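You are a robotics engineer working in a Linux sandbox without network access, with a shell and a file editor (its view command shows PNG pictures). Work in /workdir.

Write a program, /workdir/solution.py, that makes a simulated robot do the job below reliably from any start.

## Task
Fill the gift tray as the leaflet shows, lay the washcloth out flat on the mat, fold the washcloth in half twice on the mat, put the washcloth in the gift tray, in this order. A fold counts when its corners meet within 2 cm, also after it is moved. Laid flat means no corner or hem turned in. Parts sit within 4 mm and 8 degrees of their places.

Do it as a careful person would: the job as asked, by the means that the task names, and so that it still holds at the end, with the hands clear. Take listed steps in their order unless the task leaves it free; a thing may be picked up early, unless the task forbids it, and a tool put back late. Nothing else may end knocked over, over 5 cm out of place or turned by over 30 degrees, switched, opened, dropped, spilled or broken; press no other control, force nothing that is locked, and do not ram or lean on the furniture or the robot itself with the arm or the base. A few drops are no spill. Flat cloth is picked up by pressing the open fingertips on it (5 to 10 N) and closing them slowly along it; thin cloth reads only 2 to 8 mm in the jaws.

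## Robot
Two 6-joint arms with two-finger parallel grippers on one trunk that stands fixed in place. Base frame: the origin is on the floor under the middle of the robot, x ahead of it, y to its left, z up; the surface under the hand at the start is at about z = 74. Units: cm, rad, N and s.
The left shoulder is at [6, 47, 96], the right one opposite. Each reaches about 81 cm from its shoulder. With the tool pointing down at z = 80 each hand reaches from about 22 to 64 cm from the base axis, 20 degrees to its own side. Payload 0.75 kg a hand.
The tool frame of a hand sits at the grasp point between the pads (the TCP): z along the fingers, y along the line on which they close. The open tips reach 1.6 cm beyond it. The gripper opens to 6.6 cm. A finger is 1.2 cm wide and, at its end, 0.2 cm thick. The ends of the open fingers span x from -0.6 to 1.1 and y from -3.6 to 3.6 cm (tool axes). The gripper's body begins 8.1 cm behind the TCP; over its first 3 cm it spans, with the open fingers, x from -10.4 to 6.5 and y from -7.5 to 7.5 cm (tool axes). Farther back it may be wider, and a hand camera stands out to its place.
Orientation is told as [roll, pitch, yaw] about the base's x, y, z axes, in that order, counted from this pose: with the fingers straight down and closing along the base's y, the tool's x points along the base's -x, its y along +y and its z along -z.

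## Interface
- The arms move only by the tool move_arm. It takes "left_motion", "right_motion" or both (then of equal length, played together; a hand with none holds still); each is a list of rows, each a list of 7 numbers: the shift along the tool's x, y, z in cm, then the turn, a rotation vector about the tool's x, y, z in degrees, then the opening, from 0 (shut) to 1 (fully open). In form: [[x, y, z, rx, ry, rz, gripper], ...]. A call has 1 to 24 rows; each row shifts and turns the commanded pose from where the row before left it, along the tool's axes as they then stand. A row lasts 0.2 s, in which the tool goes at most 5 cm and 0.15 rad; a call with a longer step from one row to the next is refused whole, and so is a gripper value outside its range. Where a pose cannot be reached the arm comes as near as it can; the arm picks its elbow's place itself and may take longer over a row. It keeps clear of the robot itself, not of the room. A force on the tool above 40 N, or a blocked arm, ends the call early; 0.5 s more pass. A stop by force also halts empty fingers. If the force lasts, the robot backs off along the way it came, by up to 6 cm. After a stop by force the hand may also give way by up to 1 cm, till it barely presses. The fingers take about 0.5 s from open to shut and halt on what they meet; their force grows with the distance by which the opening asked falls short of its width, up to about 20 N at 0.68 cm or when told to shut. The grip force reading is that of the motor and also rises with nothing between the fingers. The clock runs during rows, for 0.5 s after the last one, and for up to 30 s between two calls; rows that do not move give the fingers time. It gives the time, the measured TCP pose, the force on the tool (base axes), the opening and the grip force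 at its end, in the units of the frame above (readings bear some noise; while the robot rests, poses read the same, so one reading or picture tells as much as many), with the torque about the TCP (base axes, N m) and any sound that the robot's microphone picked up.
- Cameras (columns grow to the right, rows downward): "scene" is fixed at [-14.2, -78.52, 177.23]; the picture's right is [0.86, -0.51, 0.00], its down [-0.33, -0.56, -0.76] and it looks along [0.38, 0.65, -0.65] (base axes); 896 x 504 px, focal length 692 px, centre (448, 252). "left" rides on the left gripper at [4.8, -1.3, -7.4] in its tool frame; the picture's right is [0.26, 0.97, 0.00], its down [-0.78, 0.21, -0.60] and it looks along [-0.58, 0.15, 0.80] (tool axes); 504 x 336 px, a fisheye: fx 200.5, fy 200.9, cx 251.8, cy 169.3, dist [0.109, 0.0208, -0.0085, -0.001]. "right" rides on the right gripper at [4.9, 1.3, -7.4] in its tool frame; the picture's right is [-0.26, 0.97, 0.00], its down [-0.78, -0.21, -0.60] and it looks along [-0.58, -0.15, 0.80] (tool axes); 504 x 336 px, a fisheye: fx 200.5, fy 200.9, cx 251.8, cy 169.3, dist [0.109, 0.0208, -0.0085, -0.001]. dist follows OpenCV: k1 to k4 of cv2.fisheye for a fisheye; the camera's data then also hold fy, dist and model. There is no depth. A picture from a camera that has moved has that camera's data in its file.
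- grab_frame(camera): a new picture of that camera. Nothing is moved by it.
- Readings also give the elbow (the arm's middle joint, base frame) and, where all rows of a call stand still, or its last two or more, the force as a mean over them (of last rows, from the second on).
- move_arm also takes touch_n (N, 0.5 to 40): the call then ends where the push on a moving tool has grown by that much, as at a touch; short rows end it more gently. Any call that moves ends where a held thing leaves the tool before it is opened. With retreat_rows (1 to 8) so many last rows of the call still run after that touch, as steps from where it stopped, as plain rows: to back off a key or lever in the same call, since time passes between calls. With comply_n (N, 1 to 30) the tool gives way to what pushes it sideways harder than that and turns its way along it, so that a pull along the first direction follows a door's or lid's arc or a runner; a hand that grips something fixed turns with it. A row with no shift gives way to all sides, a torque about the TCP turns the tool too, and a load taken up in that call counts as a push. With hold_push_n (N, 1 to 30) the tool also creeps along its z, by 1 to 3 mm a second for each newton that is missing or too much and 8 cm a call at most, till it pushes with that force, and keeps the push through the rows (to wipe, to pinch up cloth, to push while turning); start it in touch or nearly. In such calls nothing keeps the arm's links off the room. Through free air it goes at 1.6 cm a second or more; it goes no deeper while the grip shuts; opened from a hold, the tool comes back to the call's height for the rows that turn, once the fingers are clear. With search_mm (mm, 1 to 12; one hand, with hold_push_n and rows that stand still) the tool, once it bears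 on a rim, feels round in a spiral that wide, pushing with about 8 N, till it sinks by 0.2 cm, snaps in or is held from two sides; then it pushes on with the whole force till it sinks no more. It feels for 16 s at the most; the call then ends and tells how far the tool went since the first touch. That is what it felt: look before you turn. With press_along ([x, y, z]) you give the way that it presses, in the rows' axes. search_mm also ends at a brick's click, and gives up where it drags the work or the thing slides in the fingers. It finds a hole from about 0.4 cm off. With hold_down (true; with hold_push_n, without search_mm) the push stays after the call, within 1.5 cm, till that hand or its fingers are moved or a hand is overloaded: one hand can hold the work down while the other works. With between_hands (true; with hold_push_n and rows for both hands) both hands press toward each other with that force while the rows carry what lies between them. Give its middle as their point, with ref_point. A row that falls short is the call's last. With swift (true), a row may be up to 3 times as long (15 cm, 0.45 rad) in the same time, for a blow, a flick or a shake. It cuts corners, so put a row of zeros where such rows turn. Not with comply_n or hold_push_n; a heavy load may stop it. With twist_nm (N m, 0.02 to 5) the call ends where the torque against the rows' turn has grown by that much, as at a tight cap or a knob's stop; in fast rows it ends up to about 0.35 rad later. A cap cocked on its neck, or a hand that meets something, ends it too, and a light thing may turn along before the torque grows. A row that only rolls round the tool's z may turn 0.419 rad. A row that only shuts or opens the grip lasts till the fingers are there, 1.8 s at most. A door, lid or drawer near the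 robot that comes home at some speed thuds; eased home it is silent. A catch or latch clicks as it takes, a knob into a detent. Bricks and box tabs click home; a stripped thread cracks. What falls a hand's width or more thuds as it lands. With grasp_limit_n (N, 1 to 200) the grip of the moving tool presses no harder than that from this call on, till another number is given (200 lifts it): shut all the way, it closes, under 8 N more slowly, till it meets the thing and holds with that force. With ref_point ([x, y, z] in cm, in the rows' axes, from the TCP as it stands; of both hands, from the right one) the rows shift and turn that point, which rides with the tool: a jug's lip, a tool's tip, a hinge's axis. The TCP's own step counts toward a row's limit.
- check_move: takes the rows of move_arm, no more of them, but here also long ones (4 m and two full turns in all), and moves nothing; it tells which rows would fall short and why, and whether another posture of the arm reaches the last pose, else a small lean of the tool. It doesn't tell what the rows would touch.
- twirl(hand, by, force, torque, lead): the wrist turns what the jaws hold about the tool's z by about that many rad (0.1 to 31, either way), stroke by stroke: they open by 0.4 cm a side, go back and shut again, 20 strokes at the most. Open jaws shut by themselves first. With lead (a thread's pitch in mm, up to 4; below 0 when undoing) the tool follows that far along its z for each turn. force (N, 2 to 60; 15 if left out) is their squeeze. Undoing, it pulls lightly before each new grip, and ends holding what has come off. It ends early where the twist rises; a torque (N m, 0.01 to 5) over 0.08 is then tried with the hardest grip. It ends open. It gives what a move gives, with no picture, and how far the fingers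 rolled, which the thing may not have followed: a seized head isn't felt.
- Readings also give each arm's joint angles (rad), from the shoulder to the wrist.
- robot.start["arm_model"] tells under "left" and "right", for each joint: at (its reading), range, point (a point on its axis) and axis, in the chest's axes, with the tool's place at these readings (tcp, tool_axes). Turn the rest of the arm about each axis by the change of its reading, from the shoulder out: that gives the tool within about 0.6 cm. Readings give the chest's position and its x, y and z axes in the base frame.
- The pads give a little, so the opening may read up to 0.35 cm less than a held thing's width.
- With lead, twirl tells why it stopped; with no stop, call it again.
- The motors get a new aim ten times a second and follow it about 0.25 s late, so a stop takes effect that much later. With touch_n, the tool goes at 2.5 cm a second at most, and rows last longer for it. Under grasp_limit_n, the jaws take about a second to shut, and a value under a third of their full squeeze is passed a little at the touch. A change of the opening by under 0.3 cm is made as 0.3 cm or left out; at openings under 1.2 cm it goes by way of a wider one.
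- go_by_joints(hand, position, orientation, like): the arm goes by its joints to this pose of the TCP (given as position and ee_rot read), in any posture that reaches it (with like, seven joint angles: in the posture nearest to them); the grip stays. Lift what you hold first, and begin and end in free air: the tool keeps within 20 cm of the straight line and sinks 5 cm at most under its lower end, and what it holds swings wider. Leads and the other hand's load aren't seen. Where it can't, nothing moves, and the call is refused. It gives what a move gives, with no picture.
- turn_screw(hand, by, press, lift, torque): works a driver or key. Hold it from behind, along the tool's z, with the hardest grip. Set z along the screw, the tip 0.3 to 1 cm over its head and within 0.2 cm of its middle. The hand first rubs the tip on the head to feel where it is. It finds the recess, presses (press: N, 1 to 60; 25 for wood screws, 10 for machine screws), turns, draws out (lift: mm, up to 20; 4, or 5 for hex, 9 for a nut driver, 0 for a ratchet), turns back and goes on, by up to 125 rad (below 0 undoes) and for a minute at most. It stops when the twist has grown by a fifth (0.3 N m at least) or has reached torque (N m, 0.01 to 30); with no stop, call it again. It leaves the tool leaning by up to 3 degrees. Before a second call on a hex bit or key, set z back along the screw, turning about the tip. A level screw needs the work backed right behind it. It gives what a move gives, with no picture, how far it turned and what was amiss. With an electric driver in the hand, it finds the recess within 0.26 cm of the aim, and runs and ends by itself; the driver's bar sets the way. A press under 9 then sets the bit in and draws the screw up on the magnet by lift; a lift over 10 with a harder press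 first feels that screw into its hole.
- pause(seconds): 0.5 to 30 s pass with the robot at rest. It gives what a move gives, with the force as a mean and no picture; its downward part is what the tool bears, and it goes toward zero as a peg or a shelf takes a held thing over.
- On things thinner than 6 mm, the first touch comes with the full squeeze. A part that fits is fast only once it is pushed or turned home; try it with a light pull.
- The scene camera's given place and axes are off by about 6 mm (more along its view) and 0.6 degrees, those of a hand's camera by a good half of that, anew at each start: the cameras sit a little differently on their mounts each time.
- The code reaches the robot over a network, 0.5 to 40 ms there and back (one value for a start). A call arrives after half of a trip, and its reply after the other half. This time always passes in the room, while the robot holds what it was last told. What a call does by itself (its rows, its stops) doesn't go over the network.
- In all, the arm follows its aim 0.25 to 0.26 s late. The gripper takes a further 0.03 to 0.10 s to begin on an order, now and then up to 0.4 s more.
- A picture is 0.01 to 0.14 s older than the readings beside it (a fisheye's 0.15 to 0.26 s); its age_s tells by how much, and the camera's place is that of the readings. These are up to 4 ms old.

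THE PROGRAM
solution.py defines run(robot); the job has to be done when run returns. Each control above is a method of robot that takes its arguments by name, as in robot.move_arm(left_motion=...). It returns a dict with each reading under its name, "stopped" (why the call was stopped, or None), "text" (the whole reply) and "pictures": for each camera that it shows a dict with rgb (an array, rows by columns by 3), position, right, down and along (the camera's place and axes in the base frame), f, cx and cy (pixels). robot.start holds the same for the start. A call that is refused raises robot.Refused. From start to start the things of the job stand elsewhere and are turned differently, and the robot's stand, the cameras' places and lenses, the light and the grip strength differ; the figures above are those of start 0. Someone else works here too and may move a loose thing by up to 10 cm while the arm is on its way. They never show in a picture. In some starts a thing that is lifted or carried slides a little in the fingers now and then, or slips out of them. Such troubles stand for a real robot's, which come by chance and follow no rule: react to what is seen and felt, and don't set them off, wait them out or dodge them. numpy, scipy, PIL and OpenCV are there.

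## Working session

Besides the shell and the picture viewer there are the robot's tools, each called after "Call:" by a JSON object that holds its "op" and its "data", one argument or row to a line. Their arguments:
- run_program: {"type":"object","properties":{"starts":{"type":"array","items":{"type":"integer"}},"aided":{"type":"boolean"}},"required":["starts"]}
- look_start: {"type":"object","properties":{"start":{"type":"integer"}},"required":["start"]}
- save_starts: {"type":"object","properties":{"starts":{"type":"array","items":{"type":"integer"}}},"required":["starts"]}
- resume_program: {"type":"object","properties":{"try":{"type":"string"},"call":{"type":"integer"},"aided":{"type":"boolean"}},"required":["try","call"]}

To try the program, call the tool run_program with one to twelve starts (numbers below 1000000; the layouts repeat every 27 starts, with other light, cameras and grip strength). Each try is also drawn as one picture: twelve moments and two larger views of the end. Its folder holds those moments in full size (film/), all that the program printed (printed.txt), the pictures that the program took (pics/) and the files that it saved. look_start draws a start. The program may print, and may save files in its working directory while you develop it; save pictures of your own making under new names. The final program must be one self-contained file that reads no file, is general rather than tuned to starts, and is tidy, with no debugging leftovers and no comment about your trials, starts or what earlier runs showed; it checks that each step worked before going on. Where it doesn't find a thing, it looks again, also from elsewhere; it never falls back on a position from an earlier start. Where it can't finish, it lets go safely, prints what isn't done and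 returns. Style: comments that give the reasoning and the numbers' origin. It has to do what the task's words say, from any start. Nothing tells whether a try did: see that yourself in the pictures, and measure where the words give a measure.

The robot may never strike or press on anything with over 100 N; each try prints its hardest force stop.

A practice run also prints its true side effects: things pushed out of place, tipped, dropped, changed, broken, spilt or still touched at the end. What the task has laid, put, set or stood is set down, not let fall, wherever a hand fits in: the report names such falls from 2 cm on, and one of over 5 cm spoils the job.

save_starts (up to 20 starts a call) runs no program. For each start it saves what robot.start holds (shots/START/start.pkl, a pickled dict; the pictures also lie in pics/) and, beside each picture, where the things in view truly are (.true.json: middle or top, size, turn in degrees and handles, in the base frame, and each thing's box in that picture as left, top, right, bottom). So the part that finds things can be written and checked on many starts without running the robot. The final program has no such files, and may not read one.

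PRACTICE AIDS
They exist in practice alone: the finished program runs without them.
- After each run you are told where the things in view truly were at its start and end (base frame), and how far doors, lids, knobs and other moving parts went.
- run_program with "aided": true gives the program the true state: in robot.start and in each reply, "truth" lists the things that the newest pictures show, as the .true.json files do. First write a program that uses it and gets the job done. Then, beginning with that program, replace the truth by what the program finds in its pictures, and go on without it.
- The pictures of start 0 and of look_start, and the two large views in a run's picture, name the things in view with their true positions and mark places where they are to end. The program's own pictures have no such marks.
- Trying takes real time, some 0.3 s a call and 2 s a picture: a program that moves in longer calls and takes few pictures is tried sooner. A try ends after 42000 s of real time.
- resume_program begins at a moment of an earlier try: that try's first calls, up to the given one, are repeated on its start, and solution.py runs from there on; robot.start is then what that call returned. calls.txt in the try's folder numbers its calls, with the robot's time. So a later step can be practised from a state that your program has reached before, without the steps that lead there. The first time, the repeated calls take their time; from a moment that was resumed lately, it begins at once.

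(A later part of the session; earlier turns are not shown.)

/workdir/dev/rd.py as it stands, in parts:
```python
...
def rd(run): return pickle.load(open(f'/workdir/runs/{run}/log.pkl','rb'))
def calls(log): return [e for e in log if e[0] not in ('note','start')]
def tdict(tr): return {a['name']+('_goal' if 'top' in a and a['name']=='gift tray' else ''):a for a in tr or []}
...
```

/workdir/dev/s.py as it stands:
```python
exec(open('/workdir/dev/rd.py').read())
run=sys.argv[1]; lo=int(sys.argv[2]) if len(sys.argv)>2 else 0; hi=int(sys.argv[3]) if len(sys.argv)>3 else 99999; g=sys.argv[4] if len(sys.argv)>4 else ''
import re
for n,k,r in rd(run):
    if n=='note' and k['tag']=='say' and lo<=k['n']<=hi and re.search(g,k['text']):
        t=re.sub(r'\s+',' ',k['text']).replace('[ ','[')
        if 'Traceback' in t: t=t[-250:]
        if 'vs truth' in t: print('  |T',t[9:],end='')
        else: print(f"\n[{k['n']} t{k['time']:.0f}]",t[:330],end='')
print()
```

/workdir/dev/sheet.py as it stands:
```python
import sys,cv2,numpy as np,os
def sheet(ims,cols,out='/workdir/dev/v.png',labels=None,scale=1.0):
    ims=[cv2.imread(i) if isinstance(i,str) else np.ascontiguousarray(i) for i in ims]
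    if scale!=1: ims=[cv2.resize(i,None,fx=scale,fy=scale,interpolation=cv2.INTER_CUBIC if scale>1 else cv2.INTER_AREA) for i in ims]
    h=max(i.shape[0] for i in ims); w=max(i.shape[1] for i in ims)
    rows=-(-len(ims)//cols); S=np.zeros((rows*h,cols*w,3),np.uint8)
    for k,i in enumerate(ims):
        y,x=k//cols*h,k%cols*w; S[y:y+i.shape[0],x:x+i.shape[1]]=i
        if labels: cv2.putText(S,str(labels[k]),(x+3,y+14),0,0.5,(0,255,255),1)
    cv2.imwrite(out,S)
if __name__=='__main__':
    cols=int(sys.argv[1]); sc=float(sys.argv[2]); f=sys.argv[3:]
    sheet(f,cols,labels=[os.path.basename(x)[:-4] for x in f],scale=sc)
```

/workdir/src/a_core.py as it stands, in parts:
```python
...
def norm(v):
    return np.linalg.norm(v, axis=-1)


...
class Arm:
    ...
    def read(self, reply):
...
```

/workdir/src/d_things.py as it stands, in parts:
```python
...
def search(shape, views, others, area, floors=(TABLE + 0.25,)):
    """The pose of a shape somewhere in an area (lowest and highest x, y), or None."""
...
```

Call:
{"op": "run_program", "data": {
  "starts": [81,57,87,92,93,94,98,99,127,128,131,132],
  "aided": true
}}

```text
start 81: the program ran to its end; ended at 487 s after 318 calls; force stops 2, the hardest at 46 N; side effects: none; picture: runs/012_start81/film.png
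truly, at the start (base frame, cm): gift tray middle [37.8, -21.3, 75.3], turned -111.0 degrees; wooden insert middle [23.1, 39.9, 75.5], turned -87.0 degrees; lavender candle middle [29.2, -22.8, 77.1], turned -111.0 degrees; bath salts bottle middle [39.9, -17.3, 78.2], turned -111.0 degrees; lip balm middle [36.6, -25.7, 77.8], turned -111.0 degrees; honey soap middle [32.2, -14.8, 77.1], turned -103.0 degrees; gift card middle [31.5, 41.1, 78.3], turned -108.0 degrees; washcloth middle [54.1, 40.4, 76.0], its own corners [[51.6, 42.2, 74.3], [49.6, 26.5, 74.5], [63.5, 39.9, 74.3], [60.8, 49.1, 74.3]], 35% lying open; mat top [39.4, 9.0, 74.2], turned -90.0 degrees; gift tray top [34.7, -20.1, 74.6], turned -111.0 degrees; card rest middle [31.5, 41.1, 75.3], turned -108.0 degrees; leaflet middle [69.9, 15.7, 87.3], turned -83.0 degrees
truly, at the end (base frame, cm): gift tray middle [37.4, -28.6, 75.2], turned -114.0 degrees; wooden insert middle [46.7, -32.8, 76.0], turned -114.0 degrees; lavender candle middle [49.7, -26.2, 78.4], turned -113.0 degrees; bath salts bottle middle [44.8, -37.0, 79.5], turned -119.0 degrees; lip balm middle [43.3, -40.4, 79.1], turned -114.0 degrees; honey soap middle [46.2, -31.4, 78.3], turned -113.0 degrees; gift card middle [48.7, -32.4, 79.4], turned -114.0 degrees; washcloth middle [54.1, 40.4, 76.0], its own corners [[51.6, 42.2, 74.3], [49.6, 26.5, 74.5], [63.5, 39.9, 74.3], [60.8, 49.1, 74.3]], 35% lying open; mat top [39.4, 9.0, 74.2], turned -90.0 degrees; gift tray top [34.4, -27.3, 74.5], turned -114.0 degrees; card rest middle [31.6, 41.1, 75.3], turned -108.0 degrees
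sim 487.3 real 2425 cpu 69

start 57: the simulator could not run this start; take another

start 87: the program ran to its end; ended at 351 s after 242 calls; force stops 0; side effects: none; picture: runs/012_start87/film.png
truly, at the start (base frame, cm): gift tray middle [36.4, -34.5, 75.3], turned 23.0 degrees; wooden insert middle [34.5, 20.3, 75.7], turned -64.0 degrees; lavender candle middle [43.6, -39.6, 77.0], turned 23.0 degrees; bath salts bottle middle [32.1, -35.8, 78.2], turned 23.0 degrees; lip balm middle [40.4, -32.3, 77.8], turned 23.0 degrees; honey soap middle [35.8, -43.0, 76.9], turned 31.0 degrees; gift card middle [21.9, 31.3, 78.3], turned -100.0 degrees; washcloth middle [49.2, 31.4, 76.4], its own corners [[48.3, 32.3, 74.3], [42.7, 22.3, 74.4], [58.1, 28.3, 75.1], [57.5, 38.1, 74.3]], 28% lying open; mat top [39.4, -1.0, 74.2], turned -90.0 degrees; gift tray top [37.7, -37.5, 74.6], turned 23.0 degrees; card rest middle [21.9, 31.3, 75.3], turned -100.0 degrees; leaflet middle [72.8, -8.2, 87.3], turned -94.0 degrees
truly, at the end (base frame, cm): gift tray middle [39.9, -38.9, 75.2], turned 23.0 degrees; wooden insert middle [33.4, -23.5, 76.7], turned 22.0 degrees; lavender candle middle [47.0, -44.1, 77.0], turned 23.0 degrees; bath salts bottle middle [35.6, -40.3, 78.1], turned 23.0 degrees; lip balm middle [42.9, -40.2, 75.3], turned -10.0 degrees; honey soap middle [39.2, -47.4, 76.9], turned 31.0 degrees; gift card middle [30.5, -0.2, 78.5], turned -72.0 degrees; washcloth middle [49.2, 31.4, 76.4], its own corners [[48.3, 32.3, 74.3], [42.7, 22.3, 74.4], [58.1, 28.3, 75.1], [57.5, 38.1, 74.3]], 28% lying open; mat top [39.4, -1.0, 74.2], turned -90.0 degrees; gift tray top [41.2, -42.0, 74.5], turned 23.0 degrees; card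 rest middle [30.5, -0.2, 75.5], turned -72.0 degrees; leaflet middle [72.8, -8.2, 87.3], turned -94.0 degrees
EXC Trouble('the left hand cannot reach [ 32. -20.  82.]')
sim 350.6 real 1793 cpu 59

start 92: the simulator could not run this start; take another

start 93: the program ran to its end; ended at 575 s after 364 calls; force stops 0; side effects: none; picture: runs/012_start93/film.png
truly, at the start (base frame, cm): gift tray middle [55.2, -41.1, 75.3], turned -123.0 degrees; wooden insert middle [33.6, 21.5, 75.5], turned -79.0 degrees; lavender candle middle [46.5, -40.7, 77.1], turned -123.0 degrees; bath salts bottle middle [58.1, -37.6, 78.2], turned -123.0 degrees; lip balm middle [53.2, -45.1, 77.8], turned -123.0 degrees; honey soap middle [51.2, -33.6, 77.1], turned -115.0 degrees; gift card middle [48.5, 23.6, 78.3], turned -118.0 degrees; washcloth middle [57.8, 19.9, 76.1], its own corners [[55.1, 22.7, 74.3], [49.9, 10.4, 75.4], [66.5, 14.9, 74.3], [67.0, 24.9, 74.3]], 33% lying open; mat top [49.4, -11.0, 74.2], turned -90.0 degrees; gift tray top [52.5, -39.3, 74.6], turned -123.0 degrees; card rest middle [48.5, 23.6, 75.3], turned -118.0 degrees
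truly, at the end (base frame, cm): gift tray middle [47.4, -49.5, 75.2], turned -124.0 degrees; wooden insert middle [55.9, -55.2, 76.0], turned -124.0 degrees; lavender candle middle [39.3, -49.2, 77.0], turned -128.0 degrees; bath salts bottle middle [52.2, -45.9, 78.1], turned -136.0 degrees; lip balm middle [44.2, -52.6, 75.3], turned -120.0 degrees; honey soap middle [54.8, -53.3, 78.6], turned -124.0 degrees; gift card middle [58.1, -55.2, 79.4], turned -124.0 degrees; washcloth middle [57.8, 19.8, 76.0], its own corners [[55.1, 22.7, 74.3], [49.9, 10.4, 75.1], [66.5, 14.9, 74.3], [67.0, 24.9, 74.3]], 33% lying open; mat top [49.4, -11.0, 74.2], turned -90.0 degrees; gift tray top [44.6, -47.7, 74.5], turned -124.0 degrees
EXC Trouble('the soap could not be handled')
sim 574.8 real 2780 cpu 73

start 94: the program ran to its end; ended at 462 s after 305 calls; force stops 0; side effects: none; picture: runs/012_start94/film.png
truly, at the start (base frame, cm): gift tray middle [52.0, -37.7, 75.2], turned -20.0 degrees; wooden insert middle [29.9, 41.4, 75.5], turned -86.0 degrees; lavender candle middle [53.7, -46.2, 77.0], turned -20.0 degrees; bath salts bottle middle [48.0, -35.7, 78.1], turned -20.0 degrees; lip balm middle [56.4, -38.7, 77.7], turned -20.0 degrees; honey soap middle [45.7, -43.4, 76.9], turned -12.0 degrees; gift card middle [46.0, 45.6, 78.3], turned -118.0 degrees; washcloth middle [50.8, 29.9, 76.1], its own corners [[48.9, 31.4, 74.3], [45.4, 20.2, 75.5], [60.4, 26.0, 74.3], [57.8, 38.4, 74.3]], 31% lying open; mat top [44.4, 4.0, 74.2], turned -90.0 degrees; gift tray top [50.9, -40.8, 74.5], turned -20.0 degrees
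truly, at the end (base frame, cm): gift tray middle [46.8, -38.1, 75.2], turned -18.0 degrees; wooden insert middle [50.0, -28.4, 76.0], turned -18.0 degrees; lavender candle middle [43.2, -26.1, 78.4], turned -18.0 degrees; bath salts bottle middle [54.4, -29.9, 79.5], turned -18.0 degrees; lip balm middle [57.9, -31.0, 79.1], turned -18.0 degrees; honey soap middle [48.5, -29.0, 78.3], turned -18.0 degrees; gift card middle [49.4, -26.5, 79.4], turned -18.0 degrees; washcloth middle [50.8, 29.9, 76.1], its own corners [[48.9, 31.4, 74.3], [45.4, 20.2, 75.5], [60.4, 26.0, 74.3], [57.8, 38.4, 74.3]], 31% lying open; mat top [44.4, 4.0, 74.2], turned -90.0 degrees; gift tray top [45.8, -41.2, 74.5], turned -18.0 degrees; card rest middle [45.9, 45.8, 75.3], turned -118.0 degrees; ribbon reel middle [88.9, 47.0, 76.0], turned 180.0 degrees; leaflet middle [76.7, 13.0, 87.3], turned -92.0 degrees
sim 461.7 real 2381 cpu 62

start 98: the program ran to its end; ended at 512 s after 324 calls; force stops 0; side effects: none; picture: runs/012_start98/film.png
truly, at the start (base frame, cm): gift tray middle [45.4, -29.7, 75.3], turned -50.0 degrees; wooden insert middle [24.7, 34.8, 75.5], turned -98.0 degrees; lavender candle middle [42.5, -37.9, 77.1], turned -50.0 degrees; bath salts bottle middle [42.9, -25.9, 78.3], turned -50.0 degrees; lip balm middle [48.7, -32.8, 77.8], turned -50.0 degrees; honey soap middle [37.1, -31.4, 77.0], turned -42.0 degrees; gift card middle [34.3, 34.8, 78.3], turned -81.0 degrees; washcloth middle [53.7, 27.7, 76.2], its own corners [[52.2, 29.7, 74.3], [46.4, 18.6, 74.6], [57.3, 17.9, 78.8], [63.0, 34.5, 74.3]], 33% lying open; mat top [39.4, -1.0, 74.2], turned -90.0 degrees; gift tray top [42.9, -31.8, 74.6], turned -50.0 degrees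; card rest middle [34.3, 34.8, 75.3], turned -81.0 degrees; leaflet middle [75.9, -1.2, 87.3], turned -90.0 degrees
truly, at the end (base frame, cm): gift tray middle [45.5, -39.3, 75.2], turned -50.0 degrees; wooden insert middle [53.3, -32.7, 76.0], turned -49.0 degrees; lavender candle middle [48.5, -27.3, 78.4], turned -48.0 degrees; bath salts bottle middle [56.3, -36.2, 79.5], turned -50.0 degrees; lip balm middle [58.7, -39.1, 79.1], turned -50.0 degrees; honey soap middle [51.8, -32.6, 78.3], turned -49.0 degrees; gift card middle [54.2, -31.2, 80.1], turned -50.0 degrees; washcloth middle [53.7, 27.7, 76.2], its own corners [[52.2, 29.7, 74.3], [46.4, 18.6, 74.6], [57.3, 17.9, 78.8], [63.0, 34.5, 74.3]], 33% lying open; mat top [39.4, -1.0, 74.2], turned -90.0 degrees; gift tray top [43.0, -41.5, 74.5], turned -50.0 degrees; card rest middle [34.2, 34.8, 75.3], turned -81.0 degrees; leaflet middle [75.9, -1.2, 87.3], turned -90.0 degrees
sim 511.6 real 2576 cpu 67

start 99: the program ran to its end; ended at 637 s after 404 calls; force stops 7, the hardest at 49 N; side effects: none; picture: runs/012_start99/film.png
truly, at the start (base frame, cm): gift tray middle [37.3, -45.2, 75.2], turned 134.0 degrees; wooden insert middle [24.6, 34.1, 75.5], turned -81.0 degrees; lavender candle middle [39.7, -36.8, 77.0], turned 134.0 degrees; bath salts bottle middle [40.1, -48.8, 78.1], turned 134.0 degrees; lip balm middle [33.9, -42.3, 77.7], turned 134.0 degrees; honey soap middle [45.5, -43.0, 76.9], turned 142.0 degrees; gift card middle [37.5, 42.1, 78.3], turned -62.0 degrees; washcloth middle [55.7, 30.3, 75.9], its own corners [[52.8, 31.4, 74.3], [55.2, 16.0, 74.5], [65.9, 31.0, 74.3], [60.0, 40.5, 74.3]], 34% lying open; mat top [39.4, -1.0, 74.2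], turned -90.0 degrees; gift tray top [39.7, -42.9, 74.5], turned 134.0 degrees; leaflet middle [73.5, -14.0, 87.3], turned -86.0 degrees; card rest middle [37.5, 42.1, 75.3], turned -62.0 degrees
truly, at the end (base frame, cm): gift tray middle [38.1, -45.8, 75.2], turned 136.0 degrees; wooden insert middle [31.1, -53.1, 76.0], turned 136.0 degrees; lavender candle middle [36.4, -58.1, 78.4], turned 135.0 degrees; bath salts bottle middle [27.9, -49.9, 79.5], turned 160.0 degrees; lip balm middle [34.8, -44.4, 75.3], turned -144.0 degrees; honey soap middle [32.6, -53.1, 78.3], turned 135.0 degrees; gift card middle [30.8, -55.1, 79.4], turned 136.0 degrees; washcloth middle [55.7, 30.3, 75.9], its own corners [[52.8, 31.4, 74.3], [55.2, 16.0, 74.5], [65.9, 31.0, 74.3], [60.0, 40.5, 74.3]], 34% lying open; mat top [39.4, -1.0, 74.2], turned -90.0 degrees; gift tray top [40.5, -43.4, 74.5], turned 136.0 degrees; card rest middle [30.1, -0.5, 75.5], turned -62.0 degrees
EXC Trouble('the lip balm could not be handled')
sim 636.7 real 3202 cpu 92

start 127: the simulator could not run this start; take another

start 128: the program ran to its end; ended at 561 s after 370 calls; force stops 0; side effects: none; picture: runs/012_start128/film.png
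truly, at the start (base frame, cm): gift tray middle [45.6, -44.9, 75.2], turned 112.0 degrees; wooden insert middle [23.4, 30.1, 75.5], turned -97.0 degrees; lavender candle middle [50.8, -37.8, 77.0], turned 112.0 degrees; bath salts bottle middle [46.9, -49.2, 78.1], turned 112.0 degrees; lip balm middle [43.4, -40.9, 77.7], turned 112.0 degrees; honey soap middle [54.1, -45.7, 76.9], turned 120.0 degrees; gift card middle [32.7, 26.9, 78.3], turned -100.0 degrees; washcloth middle [45.0, 31.6, 76.0], its own corners [[42.4, 34.0, 74.3], [36.8, 22.5, 75.6], [53.0, 28.0, 74.4], [54.6, 36.7, 74.3]], 31% lying open; mat top [39.4, -1.0, 74.2], turned -90.0 degrees; gift tray top [48.7, -43.6, 74.5], turned 112.0 degrees; card rest middle [32.7, 26.9, 75.3], turned -100.0 degrees; leaflet middle [76.8, -12.6, 87.3], turned -82.0 degrees
truly, at the end (base frame, cm): gift tray middle [46.1, -45.0, 75.2], turned 113.0 degrees; wooden insert middle [36.7, -48.9, 76.0], turned 113.0 degrees; lavender candle middle [39.6, -55.5, 78.4], turned 118.0 degrees; bath salts bottle middle [35.0, -44.6, 79.5], turned 112.0 degrees; lip balm middle [33.6, -41.1, 79.1], turned 106.0 degrees; honey soap middle [38.2, -49.5, 78.3], turned 112.0 degrees; gift card middle [35.7, -50.6, 79.4], turned 113.0 degrees; washcloth middle [45.0, 31.6, 76.0], its own corners [[42.4, 34.0, 74.3], [36.8, 22.5, 75.6], [53.0, 28.0, 74.4], [54.6, 36.7, 74.3]], 31% lying open; mat top [39.4, -1.0, 74.2], turned -90.0 degrees; gift tray top [49.1, -43.7, 74.5], turned 113.0 degrees; card rest middle [32.5, 24.4, 75.3], turned -101.0 degrees
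sim 560.7 real 2649 cpu 74

start 131: the program ran to its end; ended at 480 s after 314 calls; force stops 0; side effects: none; picture: runs/012_start131/film.png
truly, at the start (base frame, cm): gift tray middle [44.0, -23.1, 75.3], turned 121.0 degrees; wooden insert middle [38.2, 40.2, 75.5], turned 89.0 degrees; lavender candle middle [48.1, -15.4, 77.2], turned 121.0 degrees; bath salts bottle middle [45.9, -27.2, 78.2], turned 121.0 degrees; lip balm middle [41.3, -19.5, 77.8], turned 121.0 degrees; honey soap middle [52.5, -22.7, 77.0], turned 129.0 degrees; gift card middle [27.8, 49.8, 78.3], turned -55.0 degrees; washcloth middle [49.2, 41.4, 76.4], its own corners [[48.3, 42.4, 74.3], [42.7, 32.4, 74.4], [58.1, 38.3, 75.1], [57.5, 48.2, 74.3]], 28% lying open; mat top [39.4, 9.0, 74.2], turned -90.0 degrees; gift tray top [46.8, -21.4, 74.6], turned 121.0 degrees; card rest middle [27.8, 49.8, 75.3], turned -55.0 degrees
truly, at the end (base frame, cm): gift tray middle [44.1, -27.2, 75.2], turned 121.0 degrees; wooden insert middle [29.2, -0.1, 75.7], turned 89.0 degrees; lavender candle middle [48.2, -19.5, 77.0], turned 122.0 degrees; bath salts bottle middle [46.1, -31.4, 78.1], turned 122.0 degrees; lip balm middle [41.4, -23.7, 77.7], turned 121.0 degrees; honey soap middle [52.6, -26.8, 76.9], turned 130.0 degrees; gift card middle [27.8, 49.8, 78.3], turned -55.0 degrees; washcloth middle [49.2, 41.4, 76.4], its own corners [[48.3, 42.4, 74.3], [42.7, 32.4, 74.4], [58.1, 38.3, 75.1], [57.5, 48.2, 74.3]], 28% lying open; mat top [39.4, 9.0, 74.2], turned -90.0 degrees; gift tray top [47.0, -25.5, 74.5], turned 121.0 degrees; leaflet middle [76.9, 12.3, 87.3], turned -91.0 degrees
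EXC Trouble('the insert could not be handled')
sim 479.6 real 2375 cpu 60

start 132: the program ran to its end; ended at 411 s after 268 calls; force stops 0; side effects: none; picture: runs/012_start132/film.png
truly, at the start (base frame, cm): gift tray middle [54.1, -34.1, 75.2], turned 28.0 degrees; wooden insert middle [32.8, 40.2, 75.5], turned -85.0 degrees; lavender candle middle [61.6, -38.6, 77.0], turned 28.0 degrees; bath salts bottle middle [49.9, -35.8, 78.1], turned 28.0 degrees; lip balm middle [57.9, -31.6, 77.7], turned 28.0 degrees; honey soap middle [54.1, -42.6, 76.9], turned 36.0 degrees; gift card middle [40.2, 39.2, 78.3], turned -83.0 degrees; washcloth middle [57.4, 46.6, 76.4], its own corners [[56.7, 47.4, 74.3], [49.3, 39.3, 74.3], [66.1, 47.0, 75.9], [67.4, 51.6, 74.3]], 26% lying open; mat top [49.4, 9.0, 74.2], turned -90.0 degrees; gift tray top [55.7, -37.0, 74.5], turned 28.0 degrees; card rest middle [40.2, 39.2, 75.3], turned -83.0 degrees
truly, at the end (base frame, cm): gift tray middle [50.3, -34.1, 75.2], turned 28.0 degrees; wooden insert middle [45.5, -25.1, 76.0], turned 28.0 degrees; lavender candle middle [39.1, -28.4, 78.4], turned 28.0 degrees; bath salts bottle middle [49.6, -22.9, 79.5], turned 28.0 degrees; lip balm middle [52.8, -21.1, 79.1], turned 28.0 degrees; honey soap middle [44.9, -26.6, 78.3], turned 28.0 degrees; gift card middle [43.8, -24.1, 79.4], turned 28.0 degrees; washcloth middle [57.4, 46.6, 76.4], its own corners [[56.7, 47.4, 74.3], [49.3, 39.3, 74.3], [66.1, 47.0, 75.9], [67.4, 51.6, 74.3]], 26% lying open; mat top [49.4, 9.0, 74.2], turned -90.0 degrees; gift tray top [51.8, -37.1, 74.5], turned 28.0 degrees; card rest middle [40.3, 39.2, 75.3], turned -82.0 degrees
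sim 411.1 real 2030 cpu 65
```

```bash
cd /workdir; for s in 81 87 93 94 98 99 128 131 132; do echo "== $s"; python3 dev/s.py 012_start$s 0 999 'LOST|STOP|SHORT|seated|Trouble' | cut -c1-130 | sed 's/^\[\([0-9]*\) t[0-9]*\]/\1/' ; done
```

```text
== 81

70 STOP stopped in row 11 (left hand): the force on the tool passed its limit at 46 N (the readings are from after the stop)
77 LOST the insert cannot be brought within reach
87 STOP stopped in row 11 (left hand): the force on the tool passed its limit at 41 N (the readings are from after the stop
94 LOST the insert cannot be brought within reach
178 seated insert [-0.06 -0.09 -0.1 -0.05 -0.1 -0.07] 0.9
201 seated card [0.01 -0.1 -0. -0.24 0.45 0.05] 0.44
224 seated soap [0.01 0.09 -0.33 0.93 -0.56 0.4 ] 0.79
247 seated candle [-0.15 0.03 -0.14 -0.12 -0.71 -0. ] 0.82
271 seated bottle [-0.16 0.06 0.22 0.12 1.38 0. ] 0.78
304 seated lip balm [-0.15 -0.06 -0. -0.2 -0.69 0. ] 0.86
== 87

94 seated insert [-0.4 0.14 0.77 0.35 -1.46 0.56] 0.43
100 seated insert [0.62 0.12 1.06 -0.12 -5.26 -0.01] 0.88
100 LOST the insert is not in its seat
121 LOST the insert is no longer where it was
165 seated insert [0.12 0.01 -0.57 0.38 0.44 -0.18] 0.3
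171 seated insert [0.1 -0.14 -0.26 -0.07 3.04 0.03] 0.26
171 LOST the insert is not in its seat
189 LOST the right hand has no grip on the insert
209 LOST the card rest is no longer where it was
242 ^^^^^^^^^^^^^^^^^^^^^^^^^^^^^^^^^^^^^^^^^^^^^^^^^^^^^^^^^^^^^^^^^^^ File "solution.py", line 378, in move_both raise Tr
== 93

77 LOST the insert is no longer where it was
137 LOST the insert would not go into the tray
184 seated insert [-0.1 0.13 0.07 0.36 -0.18 0.22] 0.89
222 seated card [0.02 -0.04 -0.11 0.21 0.05 0.09] 0.58
225 LOST the soap is no longer where it was
237 LOST the soap cannot be brought within reach
281 seated soap [-0.05 -0.35 -0.3 -0.75 -0.2 0.57] 0.41
287 seated soap [0.23 -0.03 -0.18 -0.25 -0.17 -2.4 ] 0.32
287 LOST the soap is not in its seat
333 seated soap [0.05 -0.04 -0.07 -0.36 0.13 -0.48] 0.22
339 seated soap [0.23 -0.21 0.02 -0.07 -0.09 -0.32] 0.37
339 LOST the soap is not in its seat
352 LOST the soap cannot be brought within reach
364 ersist(things[shape], lambda: self.pack(shape)) ~~~~~~~~~~~~^^^^^^^^^^^^^^^^^^^^^^^^^^^^^^^^^^^^^^^^^ File "solution.py
== 94

108 LOST the insert would not go into the tray
153 seated insert [-0.17 0.1 0.18 -0.35 0.4 0.54] 0.91
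204 seated card [-0.09 0.08 -0.02 0.1 -0.01 0.53] 0.55
226 seated soap [-0.09 0.08 -0.27 0.39 -0.39 -0.1 ] 0.83
248 seated candle [0.14 0.06 -0.23 -0.24 0.02 0.01] 0.81
270 seated bottle [0.12 -0.08 0.06 -0.2 -0.74 -0. ] 0.76
291 seated lip balm [0.2 -0.08 -0.19 0.13 -0.3 0. ] 0.79
== 98

67 LOST the insert is no longer where it was
129 seated insert [-0.04 -0.15 0.01 -0.24 -0.23 0.13] 0.91
203 seated card [0.17 0.03 0.02 0.08 0.19 -2.6 ] 0.38
237 seated soap [-0.07 0.01 -0.31 0.05 -0.14 0.14] 0.84
266 seated candle [0.22 -0.16 -0.44 0.04 -0.33 -0.3 ] 0.74
289 seated bottle [-0.04 -0.05 0.12 0.01 -0.63 0.01] 0.78
309 seated lip balm [0.06 -0.05 -0.07 0.05 -0.24 -0. ] 0.79
== 99

99 STOP stopped in row 2 (right hand): the force on the tool passed its limit at 45 N (the readings are from after the stop
107 LOST the insert would not go into the tray
155 seated insert [-0.36 -0.15 0.12 -0.27 -0.08 0.64] 0.89
207 seated card [0.09 -0.08 0.04 -0.62 0.14 -0.06] 0.49
231 seated soap [0.08 -0.07 -0.2 0.16 -0.49 -0.43] 0.84
252 seated candle [-0.15 -0.07 -0.2 0.01 -0.45 0.01] 0.82
273 seated bottle [0.09 0.02 -0.11 0.53 -1.34 -1.98] 0.76
290 STOP stopped in row 16 (right hand): the force on the tool passed its limit at 41 N (the readings are from after the st
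301 LOST the lip balm would not go into the insert
324 STOP stopped in row 6 (right hand): the force on the tool passed its limit at 42 N (the readings are from after the sto
325 STOP stopped in row 6 (right hand): the force on the tool passed its limit at 48 N (the readings are from after the sto
335 STOP stopped in row 17 (right hand): the force on the tool passed its limit at 40 N (the readings are from after the st
353 STOP stopped in row 15 (right hand): the force on the tool passed its limit at 43 N (the readings are from after the st
355 STOP stopped in row 2 (right hand): the force on the tool passed its limit at 49 N (the readings are from after the sto
362 LOST the lip balm would not go into the insert
368 LOST the lip balm cannot be brought within reach
380 LOST the lip balm cannot be brought within reach
392 LOST the lip balm cannot be brought within reach
404 st(things[shape], lambda: self.pack(shape)) ~~~~~~~~~~~~^^^^^^^^^^^^^^^^^^^^^^^^^^^^^^^^^^^^^^^^^ File "solution.py", l
== 128

71 STOP stopped in row 8 (left hand): the held thing left the tool; the commanded pose is now the measured one
71 LOST the insert slipped out of the left hand
86 STOP stopped in row 4 (left hand): the held thing left the tool; the commanded pose is now the measured one
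86 LOST the insert slipped out of the left hand
125 STOP stopped in row 6 (right hand): the held thing left the tool; the commanded pose is now the measured one
125 LOST the insert slipped out of the right hand
169 seated insert [-0.17 -0.02 0.1 -0.17 0.14 0.48] 0.91
192 seated card [-0.04 0.12 0.01 0.2 -0.46 0.1 ] 0.39
244 LOST the soap would not go into the insert
291 seated soap [-0.04 -0.01 -0.38 1.94 -0.27 -0.43] 0.72
312 seated candle [-0.13 -0.08 -0.23 -0.01 -0.54 0. ] 0.82
334 seated bottle [-0.01 -0.04 0.01 0.53 0.09 0.01] 0.75
355 seated lip balm [-0.11 -0.06 -0.08 0.26 0.22 -0. ] 0.78
== 131

112 LOST the insert would not go into the tray
161 LOST the insert would not go into the tray
207 LOST the insert would not go into the tray
256 LOST the insert would not go into the tray
306 LOST the insert would not go into the tray
314 sist(things[shape], lambda: self.pack(shape)) ~~~~~~~~~~~~^^^^^^^^^^^^^^^^^^^^^^^^^^^^^^^^^^^^^^^^^ File "solution.py",
== 132

78 LOST the insert is no longer where it was
122 seated insert [0.3 0.17 0.07 -0.29 0.07 -0.27] 0.9
161 seated card [0.01 -0.03 0.1 -0.39 0.05 -0.13] 0.37
182 seated soap [-0.07 -0.15 -0.45 0.43 -0.17 -0.34] 0.73
188 seated soap [-0.1 0.15 -0.05 1.41 -0.51 -0.16] 0.66
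208 seated candle [0.15 0.05 -0.17 -0.28 0.7 -0. ] 0.8
230 seated bottle [0.21 -0.1 0.1 -0.16 -0.95 0.01] 0.82
252 seated lip balm [-0.07 0.12 0.07 0.08 0.56 0. ] 0.84
```

```bash
cd /workdir && cat > dev/mv.py <<'E'
exec(open('/workdir/dev/rd.py').read())
# truth changes over a run: mv.py RUN [lo hi] [min]
run=sys.argv[1]; lo,hi=(int(sys.argv[2]),int(sys.argv[3])) if len(sys.argv)>3 else (0,9999); mn=float(sys.argv[4]) if len(sys.argv)>4 else 1.0
log=rd(run); last={}; n=0
for nm,k,r in log:
    if nm=='note': continue
    if nm!='start': n+=1
    o=[]
    for name,a in tdict(r.get('truth')).items():
        if 'centre' not in a: continue
        c=np.array(a['centre'])
        if name in last and (norm(c-last[name][0])>mn or abs(a.get('tilt',0)-last[name][2])>8) and lo<=n<=hi: o.append(f"{name.split()[-1]} {last[name][0].round(1)}@{last[name][1]}>{c.round(1)} y{a.get('yaw',0):.0f} t{a.get('tilt',0):.0f}")
        last[name]=(c,n,a.get('tilt',0))
    if o: print(n,'; '.join(o))
E
for a in "93 55 80" "98 50 70" "132 55 80" "87 200 212" "93 200 237"; do set -- $a; echo == $a; python3 dev/mv.py 012_start$1 $2 $3; done; python3 dev/s.py 012_start93 66 77 'refit|vs' ; python3 dev/s.py 012_start98 60 67 'refit|vs'; python3 dev/s.py 012_start132 70 78 'refit|vs'
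```

```text
== 93 55 80
60 insert [33.8 21.6 75.5]@59>[33.7 21.5 76.7] y-79 t0
61 insert [33.7 21.5 76.7]@60>[29.4  1.  76.7] y-79 t0
64 insert [29.4  0.9 76.8]@63>[29.6  0.4 75.7] y-78 t0
75 insert [29.5  0.4 75.7]@74>[32.5  0.1 75.7] y-76 t0
== 98 50 70
58 card [33.9 34.7 78.3]@57>[34.3 34.8 79.8] y-81 t2; rest [34.1 34.7 75.3]@57>[34.3 34.8 76.8] y-81 t0
59 card [34.3 34.8 79.8]@58>[30.4 -0.2 79.7] y-81 t0; rest [34.3 34.8 76.8]@58>[30.3 -0.2 76.7] y-81 t0
62 card [30.4 -0.2 79.7]@61>[30.4 -0.3 78.5] y-81 t0; rest [30.4 -0.3 76.7]@61>[30.4 -0.3 75.5] y-81 t0
66 insert [25.  34.6 75.5]@65>[32.8 30.4 75.5] y-97 t0
== 132 55 80
60 insert [32.8 40.2 75.5]@59>[32.5 40.1 77. ] y-85 t1
62 insert [32.4 40.1 77. ]@61>[29.1  0.5 75.9] y-85 t1
65 insert [29.1  0.4 75.9]@64>[29.7 -0.4 75.7] y-85 t1
76 insert [29.6 -0.4 75.7]@75>[31.7 -2.6 75.7] y-85 t0
== 87 200 212
204 card [21.9 31.1 78.3]@203>[27.6 30.  78.8] y-101 t23; rest [21.9 31.2 75.3]@203>[26.3 30.4 75.8] y-101 t22
205 card [27.6 30.  78.8]@204>[25.6 30.4 78.3] y-102 t1; rest [26.3 30.4 75.8]@204>[25.6 30.5 75.3] y-102 t0
== 93 200 237
207 card [29.   0.7 78.4]@206>[28.9  0.6 80.2] y-117 t1
208 card [28.9  0.6 80.2]@207>[ 53.8 -52.7  83.7] y-124 t1
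211 card [ 53.8 -52.7  83.6]@210>[ 56.7 -54.5  82.1] y-123 t12
217 card [ 56.9 -54.6  81.2]@216>[ 57.1 -54.8  80.2] y-123 t1

[77 t108] refit insert [0.05 0.15 -0.1 0.03 -0.12 -2.68] 0.16 58  |T  [-1.11 -2.73 -0.2 ] -2.7

[61 t78] refit card rest held [-0.02 0.02 -0. 0.06 0.5 0.38] 0.8 64  |T  [-0.16 -0.02 -0.04] 0.7
[67 t89] refit insert [-0.44 1.24 0.05 0.03 0. 1.1 ] 0.18 54  |T  [-3.38 -8.62 -0.06] -1.2

[78 t119] refit insert [-0.1 0.36 0.16 -0.02 -0.17 -1.39] 0.19 68  |T  [-2.38 -1.77 -0.2 ] 0.4
```

```bash
cd /workdir && python3 dev/s.py 012_start131 64 112 . | cut -c1-150
```

```text
[66 t84] refit insert held [0.04 -0.04 -0.01 0.09 -0.13 0.41] 0.86 274  |T  [-0.01 0.05 -0.09] -0.3
[67 t85] set down insert [-0.15 0.28 -0.12 -0. -0. -0. ] [-1.7 1.5 11.2]
[80 t105] refit insert [0. -0.03 -0.03 0.06 -0.12 0.05] 0.92 334  |T  [-0.02 -0.06 -0.03] -0.4
[84 t110] take insert [0.11 -0.11 0.22] [0.3 -0.1 1.1]
[85 t111] width 5.75 31.1
[89 t118] refit insert held [0. 0.01 -0.04 -0.28 -0.64 -0.14] 0.87 291  |T  [-0.05 -0.11 0.02] 0.0
[89 t118] refit tray [-0.03 0.01 0. -0. 0. 0.03] 0.91 162  |T  [-0.06 0. -0.09] 0.4
[91 t122] way [0.1 1. -0. ]
[91 t122] over [-0.16 -0.21 0.82 -4.88 1.55 0.28] [-0.8 0.5 0.4]
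[92 t123] touch [-0.19 -0.31 0.05 -5.28 1.7 0.47] [-2.2 -0.5 10.1]
[93 t126] swept [-0.19 -0.3 0.05 -5.68 1.75 0.37] [-0.5 -3.5 12.3]
[94 t128] level [-0.18 -0.36 0.04 -1. 0.29 0.29] [-7.5 -5.7 22.2]
[98 t132] refit insert held [-0. 0. 0.02 0.01 -0.07 0.16] 0.84 280  |T  [-0.07 -0.07 -0.05] -0.1
[98 t132] refit tray [0. -0.06 0. -0. -0. 0.01] 0.93 176  |T  [-0.06 -0.06 -0.08] 0.4
[102 t137] way [-0.1 1. 0. ]
[102 t137] over [0.5 -0.05 0.72 -4.73 -1.52 0.29] [1.8 1.2 -3.4]
[103 t139] touch [0.44 -0.33 0.07 -5.13 -1.51 0.18] [-2.9 -0.6 6.5]
[104 t143] swept [0.43 -0.36 0.07 -5.81 -1.66 0.16] [-5.4 0.9 16.3]
[105 t145] level [0.39 -0.4 0.03 -1.11 0.02 0.22] [-10.1 -2.7 23.6]
[109 t151] refit insert held [0. -0. 0.02 -0.09 0.04 -0.08] 0.86 288  |T  [-0.01 -0.01 -0.06] -0.3
[110 t153] set down insert [0.27 -0.15 -0.06 -0. -0. 0. ] [-1.5 -2.2 10.1]
[112 t157] LOST the insert would not go into the tray
```

```bash
cd /workdir && cat > dev/sw.py <<'E'
exec(open('/workdir/dev/rd.py').read())
import re
# sweep table, with the true offset of the part against its seat
for run in sys.argv[2:]:
    log=rd(run); C=calls(log); part=None; row=[]; tr={}; TR={}
    for i,(nm,k,r) in enumerate(C):
        tr={**tr,**tdict(r.get('truth'))}; TR[i+1]=tr
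    for n,k,r in log:
        if n!='note' or k['tag']!='say': continue
        t=k['text']; w=t.split()[0]
        if w=='refit' and ' held' in t: part=t[6:t.index(' held')]
        if w in('way','over','touch','swept','level','seat') and re.search(sys.argv[1],part):
            v=[float(x) for x in re.findall(r'-?\d+\.\d*',t)]
            if w=='way':
                if row: print(' '.join(row))
                row=[f'{run[9:]:>3} {k["n"]} {part[:6]:6} w{v[0]:+.1f},{v[1]:+.1f}']
            else: row.append(f'{w[0]} {v[0]:+.2f},{v[1]:+.2f},{v[2]:+.2f} F{v[-1]:.0f}' if w!='seat' else f'SEAT {v[2]:+.2f}')
    if row: print(' '.join(row))
E
python3 dev/sw.py . 012_start{81,87,93,94,98,99,128,132}
```

```text
 81 158 insert w+0.7,+1.0 o -0.30,-0.35,+0.76 F-2 t -0.42,-0.12,-0.14 F3 s -0.31,-0.02,-0.53 F1 l -0.05,+0.04,-1.04 F1 SEAT -1.16
 81 170 insert w-0.7,+1.0 o +0.43,-0.37,+0.71 F-2 t +0.23,-0.21,-0.15 F6 s +0.02,-0.01,-0.40 F2 l -0.09,-0.14,-1.17 F-3 SEAT -2.04
 81 193 card   w+0.7,-0.7 o -0.35,+0.40,+0.60 F0 t -0.40,+0.46,+0.16 F6 s -0.23,-0.09,-0.03 F0 l +0.05,-0.12,-0.87 F1 SEAT -1.63
 81 216 soap   w+0.7,-0.7 o -0.23,+0.23,+0.56 F1 t -0.21,+0.39,-0.04 F0 s -0.15,+0.06,-0.30 F-2 l +0.02,-0.06,-0.99 F-0 SEAT -1.83
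 81 239 candle w+0.8,-0.7 o -0.17,+0.08,+0.54 F-0 t -0.30,+0.32,-0.28 F2 s +0.00,+0.01,-0.53 F-2 l +0.06,-0.12,-1.21 F-0 SEAT -1.75
 81 263 bottle w+0.6,-0.8 o -0.13,+0.10,+0.71 F-3 t -0.15,+0.20,-0.14 F1 s -0.07,+0.08,-0.53 F0 l +0.19,-0.14,-1.15 F0 SEAT -1.81
 81 285 lip ba w+0.6,-0.8 o -0.27,+0.19,+0.42 F1 t -0.26,+0.27,+0.15 F12 s -0.25,+0.44,+0.07 F19 l -0.21,+0.41,+0.00 F20
 81 296 lip ba w-0.6,+0.8 o +0.08,-0.20,+0.53 F-1 t +0.08,-0.14,-0.16 F7 s +0.10,-0.12,-0.62 F1 l -0.11,+0.01,-0.84 F-1 SEAT -1.51
 87 86 insert w-1.0,+1.0 o +0.38,-0.34,+0.82 F-1 t +0.41,-0.33,+0.06 F8 s +0.46,-0.29,+0.05 F8 l +0.18,+0.12,-0.78 F2 SEAT -1.45
 87 157 insert w-1.0,+1.0 o +0.34,-0.30,+0.78 F-0 t +0.47,-0.29,-0.15 F0 s +0.30,+0.28,-0.23 F3 l +0.28,+0.46,-0.46 F14 SEAT -1.63
 93 105 insert w+0.4,+1.0 o -0.34,-0.32,+0.59 F-1 t -0.37,-0.28,+0.09 F6 s -0.25,+0.01,-0.47 F-2 l -0.08,+0.06,-0.84 F4 SEAT -0.92
 93 124 insert w-0.4,+1.0 o +0.26,-0.19,+0.78 F-1 t +0.08,-0.21,-0.10 F2 s -0.18,-0.03,-0.57 F-0 l -0.38,+0.08,-0.99 F2 SEAT -1.23
 93 164 insert w+0.4,+1.0 o -0.34,-0.21,+0.68 F-1 t -0.35,-0.13,+0.03 F4 s -0.37,+0.19,-0.62 F0 l -0.29,+0.25,-0.86 F4 SEAT -0.95
 93 176 insert w-0.4,+1.0 o +0.25,-0.36,+0.62 F-2 t +0.08,-0.17,+0.02 F5 s -0.08,+0.19,-0.59 F0 l -0.00,+0.07,-1.52 F-3 SEAT -1.87
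 93 214 card   w+0.4,-0.9 o -0.21,+0.16,+0.40 F-1 t -0.30,+0.48,+0.12 F4 s -0.28,+0.35,+0.14 F3 l +0.08,-0.05,-0.93 F1 SEAT -1.68
 93 272 soap   w+0.5,-0.8 o +0.01,-0.95,-0.64 F0 t -0.24,-0.57,-0.54 F-0 s +0.68,-1.21,-1.69 F-3 l +0.58,-1.78,-2.70 F0 SEAT -2.84
 93 325 soap   w+0.4,-0.9 o -0.25,-0.34,-0.21 F-2 t -0.41,-0.02,-0.81 F0 s -0.21,-0.55,-1.10 F2 l +0.27,-0.86,-1.90 F0 SEAT -1.91
 94 86 insert w-0.7,+1.0 o +0.30,-0.21,+0.69 F-0 t +0.26,-0.15,-0.05 F5 s +0.15,+0.05,-0.74 F2 l +0.12,+0.10,-0.98 F2 SEAT -1.11
 94 98 insert w+0.7,+1.0 o -0.31,-0.37,+0.64 F-2 t -0.09,-0.07,+0.15 F5 s +0.20,+0.40,+0.08 F11 l +0.37,+0.51,-0.10 F10
 94 145 insert w-0.8,+1.0 o +0.38,-0.34,+0.80 F-0 t +0.38,-0.26,+0.13 F5 s +0.06,+0.20,-0.67 F-1 l -0.15,+0.22,-1.36 F-2 SEAT -1.80
 94 187 card   w-0.7,-0.7 o +0.31,+0.43,+0.54 F5 t +0.62,+0.43,+0.38 F7 s +0.74,+0.32,+0.29 F5 l +0.15,+0.50,+0.19 F14
 94 196 card   w+0.7,+0.7 o -0.21,-0.30,+0.52 F2 t -0.19,-0.10,+0.39 F9 s -0.02,+0.28,-0.15 F4 l -0.04,+0.21,-1.23 F-1 SEAT -1.38
 94 218 soap   w-0.8,-0.7 o +0.28,+0.26,+0.51 F0 t +0.32,+0.39,-0.08 F0 s -0.01,+0.00,-0.48 F-1 l -0.16,-0.12,-1.01 F0 SEAT -1.85
 94 240 candle w-0.7,-0.7 o +0.19,+0.33,+0.69 F1 t +0.25,+0.34,-0.04 F1 s +0.06,-0.07,-0.49 F0 l -0.04,+0.02,-0.91 F0 SEAT -1.76
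 94 262 bottle w-0.8,-0.6 o +0.19,+0.12,+0.55 F1 t +0.15,+0.09,-0.35 F0 s -0.01,-0.08,-0.44 F-1 l +0.04,-0.18,-0.92 F0 SEAT -1.64
 94 283 lip ba w-0.8,-0.6 o +0.18,+0.17,+0.41 F2 t +0.11,-0.02,-0.18 F3 s +0.02,-0.02,-0.33 F-1 l +0.00,-0.15,-0.96 F1 SEAT -1.59
 98 111 insert w-0.4,+1.0 o +0.28,-0.33,+0.52 F-2 t +0.34,-0.26,+0.01 F6 s +0.14,-0.01,-0.71 F-1 l -0.11,+0.02,-0.97 F2 SEAT -1.05
 98 121 insert w+0.4,+1.0 o -0.34,-0.33,+0.63 F-2 t -0.20,-0.26,-0.00 F4 s -0.07,+0.02,-0.58 F1 l -0.15,-0.07,-1.27 F-3 SEAT -1.67
 98 145 card   w-0.4,-0.9 o +0.13,+0.25,+0.48 F1 t +0.26,+0.41,+0.35 F7 s +0.59,+0.34,+0.14 F11 l +0.36,+0.50,+0.16 F10
 98 156 card   w+0.4,+0.9 o -0.21,-0.34,+0.62 F-2 t -0.26,+0.04,+0.26 F8 s -0.25,+0.23,-0.08 F5 l +0.33,+0.20,-0.34 F4
 98 165 card   w-0.4,-0.9 o +0.27,+0.33,+0.46 F1 t +0.31,+0.48,+0.21 F8 s +0.59,+0.42,-0.00 F10 l +0.42,+0.53,+0.04 F9
 98 176 card   w+0.4,+0.9 o -0.20,-0.08,+0.57 F-0 t -0.28,-0.14,+0.13 F7 s -0.34,+0.26,-0.24 F6 l +0.19,+0.27,-0.43 F6
 98 185 card   w-0.4,-0.9 o +0.16,+0.29,+0.42 F-0 t +0.20,+0.38,+0.12 F7 s +0.50,+0.30,-0.14 F9 l +0.21,+0.46,-0.13 F7
 98 195 card   w+0.4,+0.9 o -0.36,-0.22,+0.40 F0 t -0.34,-0.03,+0.08 F9 s -0.28,+0.39,-0.28 F7 l +0.26,+0.24,-0.49 F2 SEAT -1.18
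 98 217 soap   w-0.4,-0.9 o +0.46,+0.57,+0.92 F-2 t +0.29,+0.33,-0.20 F6 s +0.30,+0.10,-0.23 F8 l +0.35,+0.26,-0.26 F10
 98 229 soap   w+0.4,+0.9 o -0.40,-0.50,+0.28 F-2 t -0.11,+0.18,-0.09 F-0 s +0.21,+0.40,-0.39 F2 l +0.05,+0.20,-1.12 F-2 SEAT -1.76
 98 249 candle w-0.3,-1.0 o +0.02,+0.27,+0.64 F1 t +0.09,+0.09,-0.31 F0 s +0.09,-0.05,-0.44 F-3 l +0.19,+0.20,-0.34 F7
 98 258 candle w+0.3,+1.0 o -0.04,-0.33,+0.48 F1 t -0.02,-0.35,-0.28 F1 s +0.19,+0.04,-0.50 F1 l +0.16,-0.00,-0.99 F-2 SEAT -1.94
 98 281 bottle w-0.5,-0.9 o +0.16,+0.18,+0.48 F-2 t +0.08,+0.13,-0.33 F0 s -0.05,-0.04,-0.46 F-2 l -0.01,+0.04,-1.03 F1 SEAT -1.74
 98 301 lip ba w-0.5,-0.8 o +0.06,+0.22,+0.37 F0 t +0.10,+0.26,-0.12 F4 s -0.05,-0.05,-0.41 F-2 l +0.04,-0.08,-0.94 F-1 SEAT -1.59
 99 86 insert w-0.8,+1.0 o +0.26,-0.25,+0.73 F-1 t +0.17,-0.34,+0.11 F11 s +0.04,-0.34,-0.03 F27 l -0.37,-0.08,-0.37 F32
 99 96 insert w-0.8,+1.0 o +0.29,-0.23,+0.71 F0 t +0.17,-0.28,+0.05 F12 s +0.05,-0.31,-0.06 F27 l -0.34,-0.27,-0.36 F-2
 99 135 insert w+0.8,+1.0 o -0.54,-0.44,+0.89 F-0 t -0.63,-0.55,+0.05 F0 s -0.44,-0.15,-0.33 F-2 l -0.36,-0.18,-0.69 F1 SEAT -1.34
 99 147 insert w-0.8,+1.0 o +0.02,-0.43,+0.96 F-1 t -0.04,-0.44,+0.04 F2 s -0.25,-0.07,-0.39 F-1 l -0.34,+0.03,-0.83 F-0 SEAT -1.84
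 99 188 card   w-0.9,-0.5 o -0.14,-0.08,+0.93 F11 t +0.02,-0.20,+0.71 F25 s -0.22,-0.85,+0.47 F26 l -0.91,-0.43,+0.34 F32
 99 199 card   w-0.9,-0.5 o +0.17,+0.18,+0.56 F-1 t -0.00,-0.11,+0.32 F16 s -0.21,-0.24,-0.08 F14 l -0.32,-0.11,-0.86 F0 SEAT -1.31
 99 223 soap   w-0.8,-0.5 o +0.12,+0.25,+0.59 F-2 t +0.20,+0.08,-0.17 F1 s +0.07,-0.13,-0.34 F7 l -0.22,-0.25,-0.93 F-2 SEAT -1.83
 99 244 candle w+0.9,+0.4 o -0.26,-0.19,+0.60 F0 t -0.31,-0.17,-0.17 F2 s -0.02,+0.03,-0.52 F0 l +0.13,+0.04,-1.09 F0 SEAT -1.64
 99 265 bottle w-0.8,-0.6 o +0.10,+0.18,+0.60 F-0 t +0.23,+0.04,+0.01 F10 s +0.31,+0.04,-0.10 F21 l -0.06,-0.09,-0.81 F2 SEAT -1.15
 99 288 lip ba w-0.7,-0.7 o +0.36,+0.25,+0.78 F13 t +0.51,+0.32,+0.60 F31 s +0.62,+0.33,+0.68 F7 l -0.32,-0.09,-0.39 F19
 99 322 lip ba w-0.7,-0.7 o +0.40,+0.26,+0.94 F18 t +0.44,+0.28,+0.86 F34 s +0.63,+0.19,+1.01 F10 l -0.01,-0.32,+0.57 F-0
 99 333 lip ba w-0.7,-0.7 o +0.38,+0.30,+0.69 F8 t +0.47,+0.30,+0.59 F28 s +0.63,+0.30,+0.61 F6 l -0.14,-0.05,-0.39 F20
 99 342 lip ba w-0.7,-0.7 o +0.28,+0.30,+0.67 F8 t +0.66,+0.44,+0.31 F20 s +0.72,+0.41,+0.24 F29 l -0.39,-0.08,-0.41 F15
 99 351 lip ba w-0.7,-0.7 o +0.19,+0.19,+0.70 F10 t +0.30,+0.15,+0.54 F28 s +0.40,+0.15,+0.66 F6 l -0.17,-0.03,-0.58 F14 SEAT -0.72
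128 152 insert w+0.4,+1.0 o -0.13,-0.30,+0.87 F-1 t -0.18,-0.32,+0.08 F6 s -0.21,-0.37,-0.00 F16 l -0.23,-0.43,-0.15 F18
128 161 insert w-0.4,+1.0 o +0.26,-0.38,+0.89 F-1 t +0.20,-0.39,-0.06 F0 s -0.08,+0.03,-0.32 F-1 l -0.12,+0.08,-0.84 F-0 SEAT -1.83
128 184 card   w-0.5,-0.9 o +0.22,+0.17,+0.52 F-1 t +0.21,-0.10,+0.14 F9 s +0.23,-0.14,-0.38 F6 l +0.01,-0.16,-1.04 F-2 SEAT -1.63
128 205 soap   w+0.5,+0.9 o -0.24,-0.29,+0.66 F1 t -0.31,-0.32,-0.10 F1 s -0.31,-0.26,-0.17 F12 l -0.36,-0.30,-0.24 F20
128 216 soap   w-0.5,-0.9 o +0.26,+0.31,+0.36 F-2 t +0.22,+0.24,-0.13 F6 s +0.13,+0.02,-0.17 F11 l -0.04,-0.21,-0.26 F14
128 225 soap   w+0.5,+0.9 o -0.18,-0.27,+0.50 F-0 t -0.22,-0.29,-0.14 F5 s -0.28,-0.22,-0.19 F13 l -0.29,-0.24,-0.22 F20
128 234 soap   w-0.5,-0.9 o +0.33,+0.25,+0.48 F1 t +0.30,+0.25,-0.15 F7 s +0.04,-0.21,-0.20 F13 l -0.04,-0.29,-0.23 F12
128 264 soap   w+0.5,+0.9 o -0.31,-0.38,+0.68 F-0 t -0.39,-0.43,+0.36 F14 s -0.43,-0.48,+0.33 F24 l -0.44,-0.72,+0.18 F22
128 274 soap   w-0.5,-0.9 o +0.22,+0.21,+0.62 F0 t +0.24,+0.14,-0.12 F1 s +0.11,-0.14,-0.20 F7 l +0.02,-0.27,-0.24 F10
128 283 soap   w+0.5,+0.9 o -0.29,-0.30,+0.60 F0 t -0.35,-0.34,-0.12 F1 s +0.06,+0.09,-0.46 F1 l +0.01,-0.10,-0.82 F-0 SEAT -1.77
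128 304 candle w+0.6,+0.8 o -0.19,-0.21,+0.61 F-0 t -0.12,-0.27,-0.18 F-0 s +0.07,-0.02,-0.50 F0 l -0.00,-0.00,-0.95 F0 SEAT -1.65
128 326 bottle w+0.3,+0.9 o -0.07,-0.32,+0.74 F1 t -0.05,-0.38,+0.01 F0 s -0.04,-0.04,-0.42 F-0 l +0.00,-0.05,-0.89 F-0 SEAT -1.63
128 347 lip ba w-0.2,-1.0 o +0.01,+0.16,+0.36 F1 t -0.00,+0.18,-0.22 F1 s -0.10,-0.25,-0.33 F4 l -0.10,-0.39,-0.69 F-2 SEAT -1.84
132 102 insert w-1.0,+1.0 o +0.36,-0.30,+0.77 F-0 t +0.37,-0.29,+0.11 F6 s +0.43,-0.22,+0.08 F6 l +0.27,+0.06,-0.78 F3 SEAT -0.92
132 114 insert w+1.0,+1.0 o -0.26,-0.26,+0.78 F-2 t -0.00,-0.16,-0.02 F2 s +0.12,-0.03,-0.57 F0 l +0.18,+0.07,-1.17 F-1 SEAT -1.83
132 153 card   w-1.0,-0.1 o +0.31,+0.25,+0.54 F2 t +0.39,+0.19,+0.19 F7 s +0.50,+0.10,+0.15 F2 l +0.02,-0.08,-0.82 F1 SEAT -1.53
132 174 soap   w-1.0,-0.0 o +0.31,+0.30,+0.64 F0 t +0.34,+0.18,-0.14 F1 s +0.12,+0.03,-0.27 F0 l -0.10,-0.12,-1.03 F-0 SEAT -1.81
132 200 candle w-1.0,-0.0 o +0.33,+0.10,+0.67 F-0 t +0.31,-0.06,-0.15 F1 s +0.09,+0.02,-0.47 F1 l -0.04,+0.14,-1.00 F-0 SEAT -1.73
132 222 bottle w-1.0,-0.0 o +0.31,-0.10,+0.46 F-0 t +0.23,+0.05,-0.21 F-1 s +0.02,-0.04,-0.48 F-2 l -0.15,-0.02,-1.09 F0 SEAT -1.51
132 244 lip ba w-1.0,-0.0 o +0.16,+0.00,+0.28 F-0 t +0.24,-0.01,-0.33 F1 s +0.13,-0.01,-0.32 F-1 l -0.06,+0.22,-1.07 F-0 SEAT -1.65
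```

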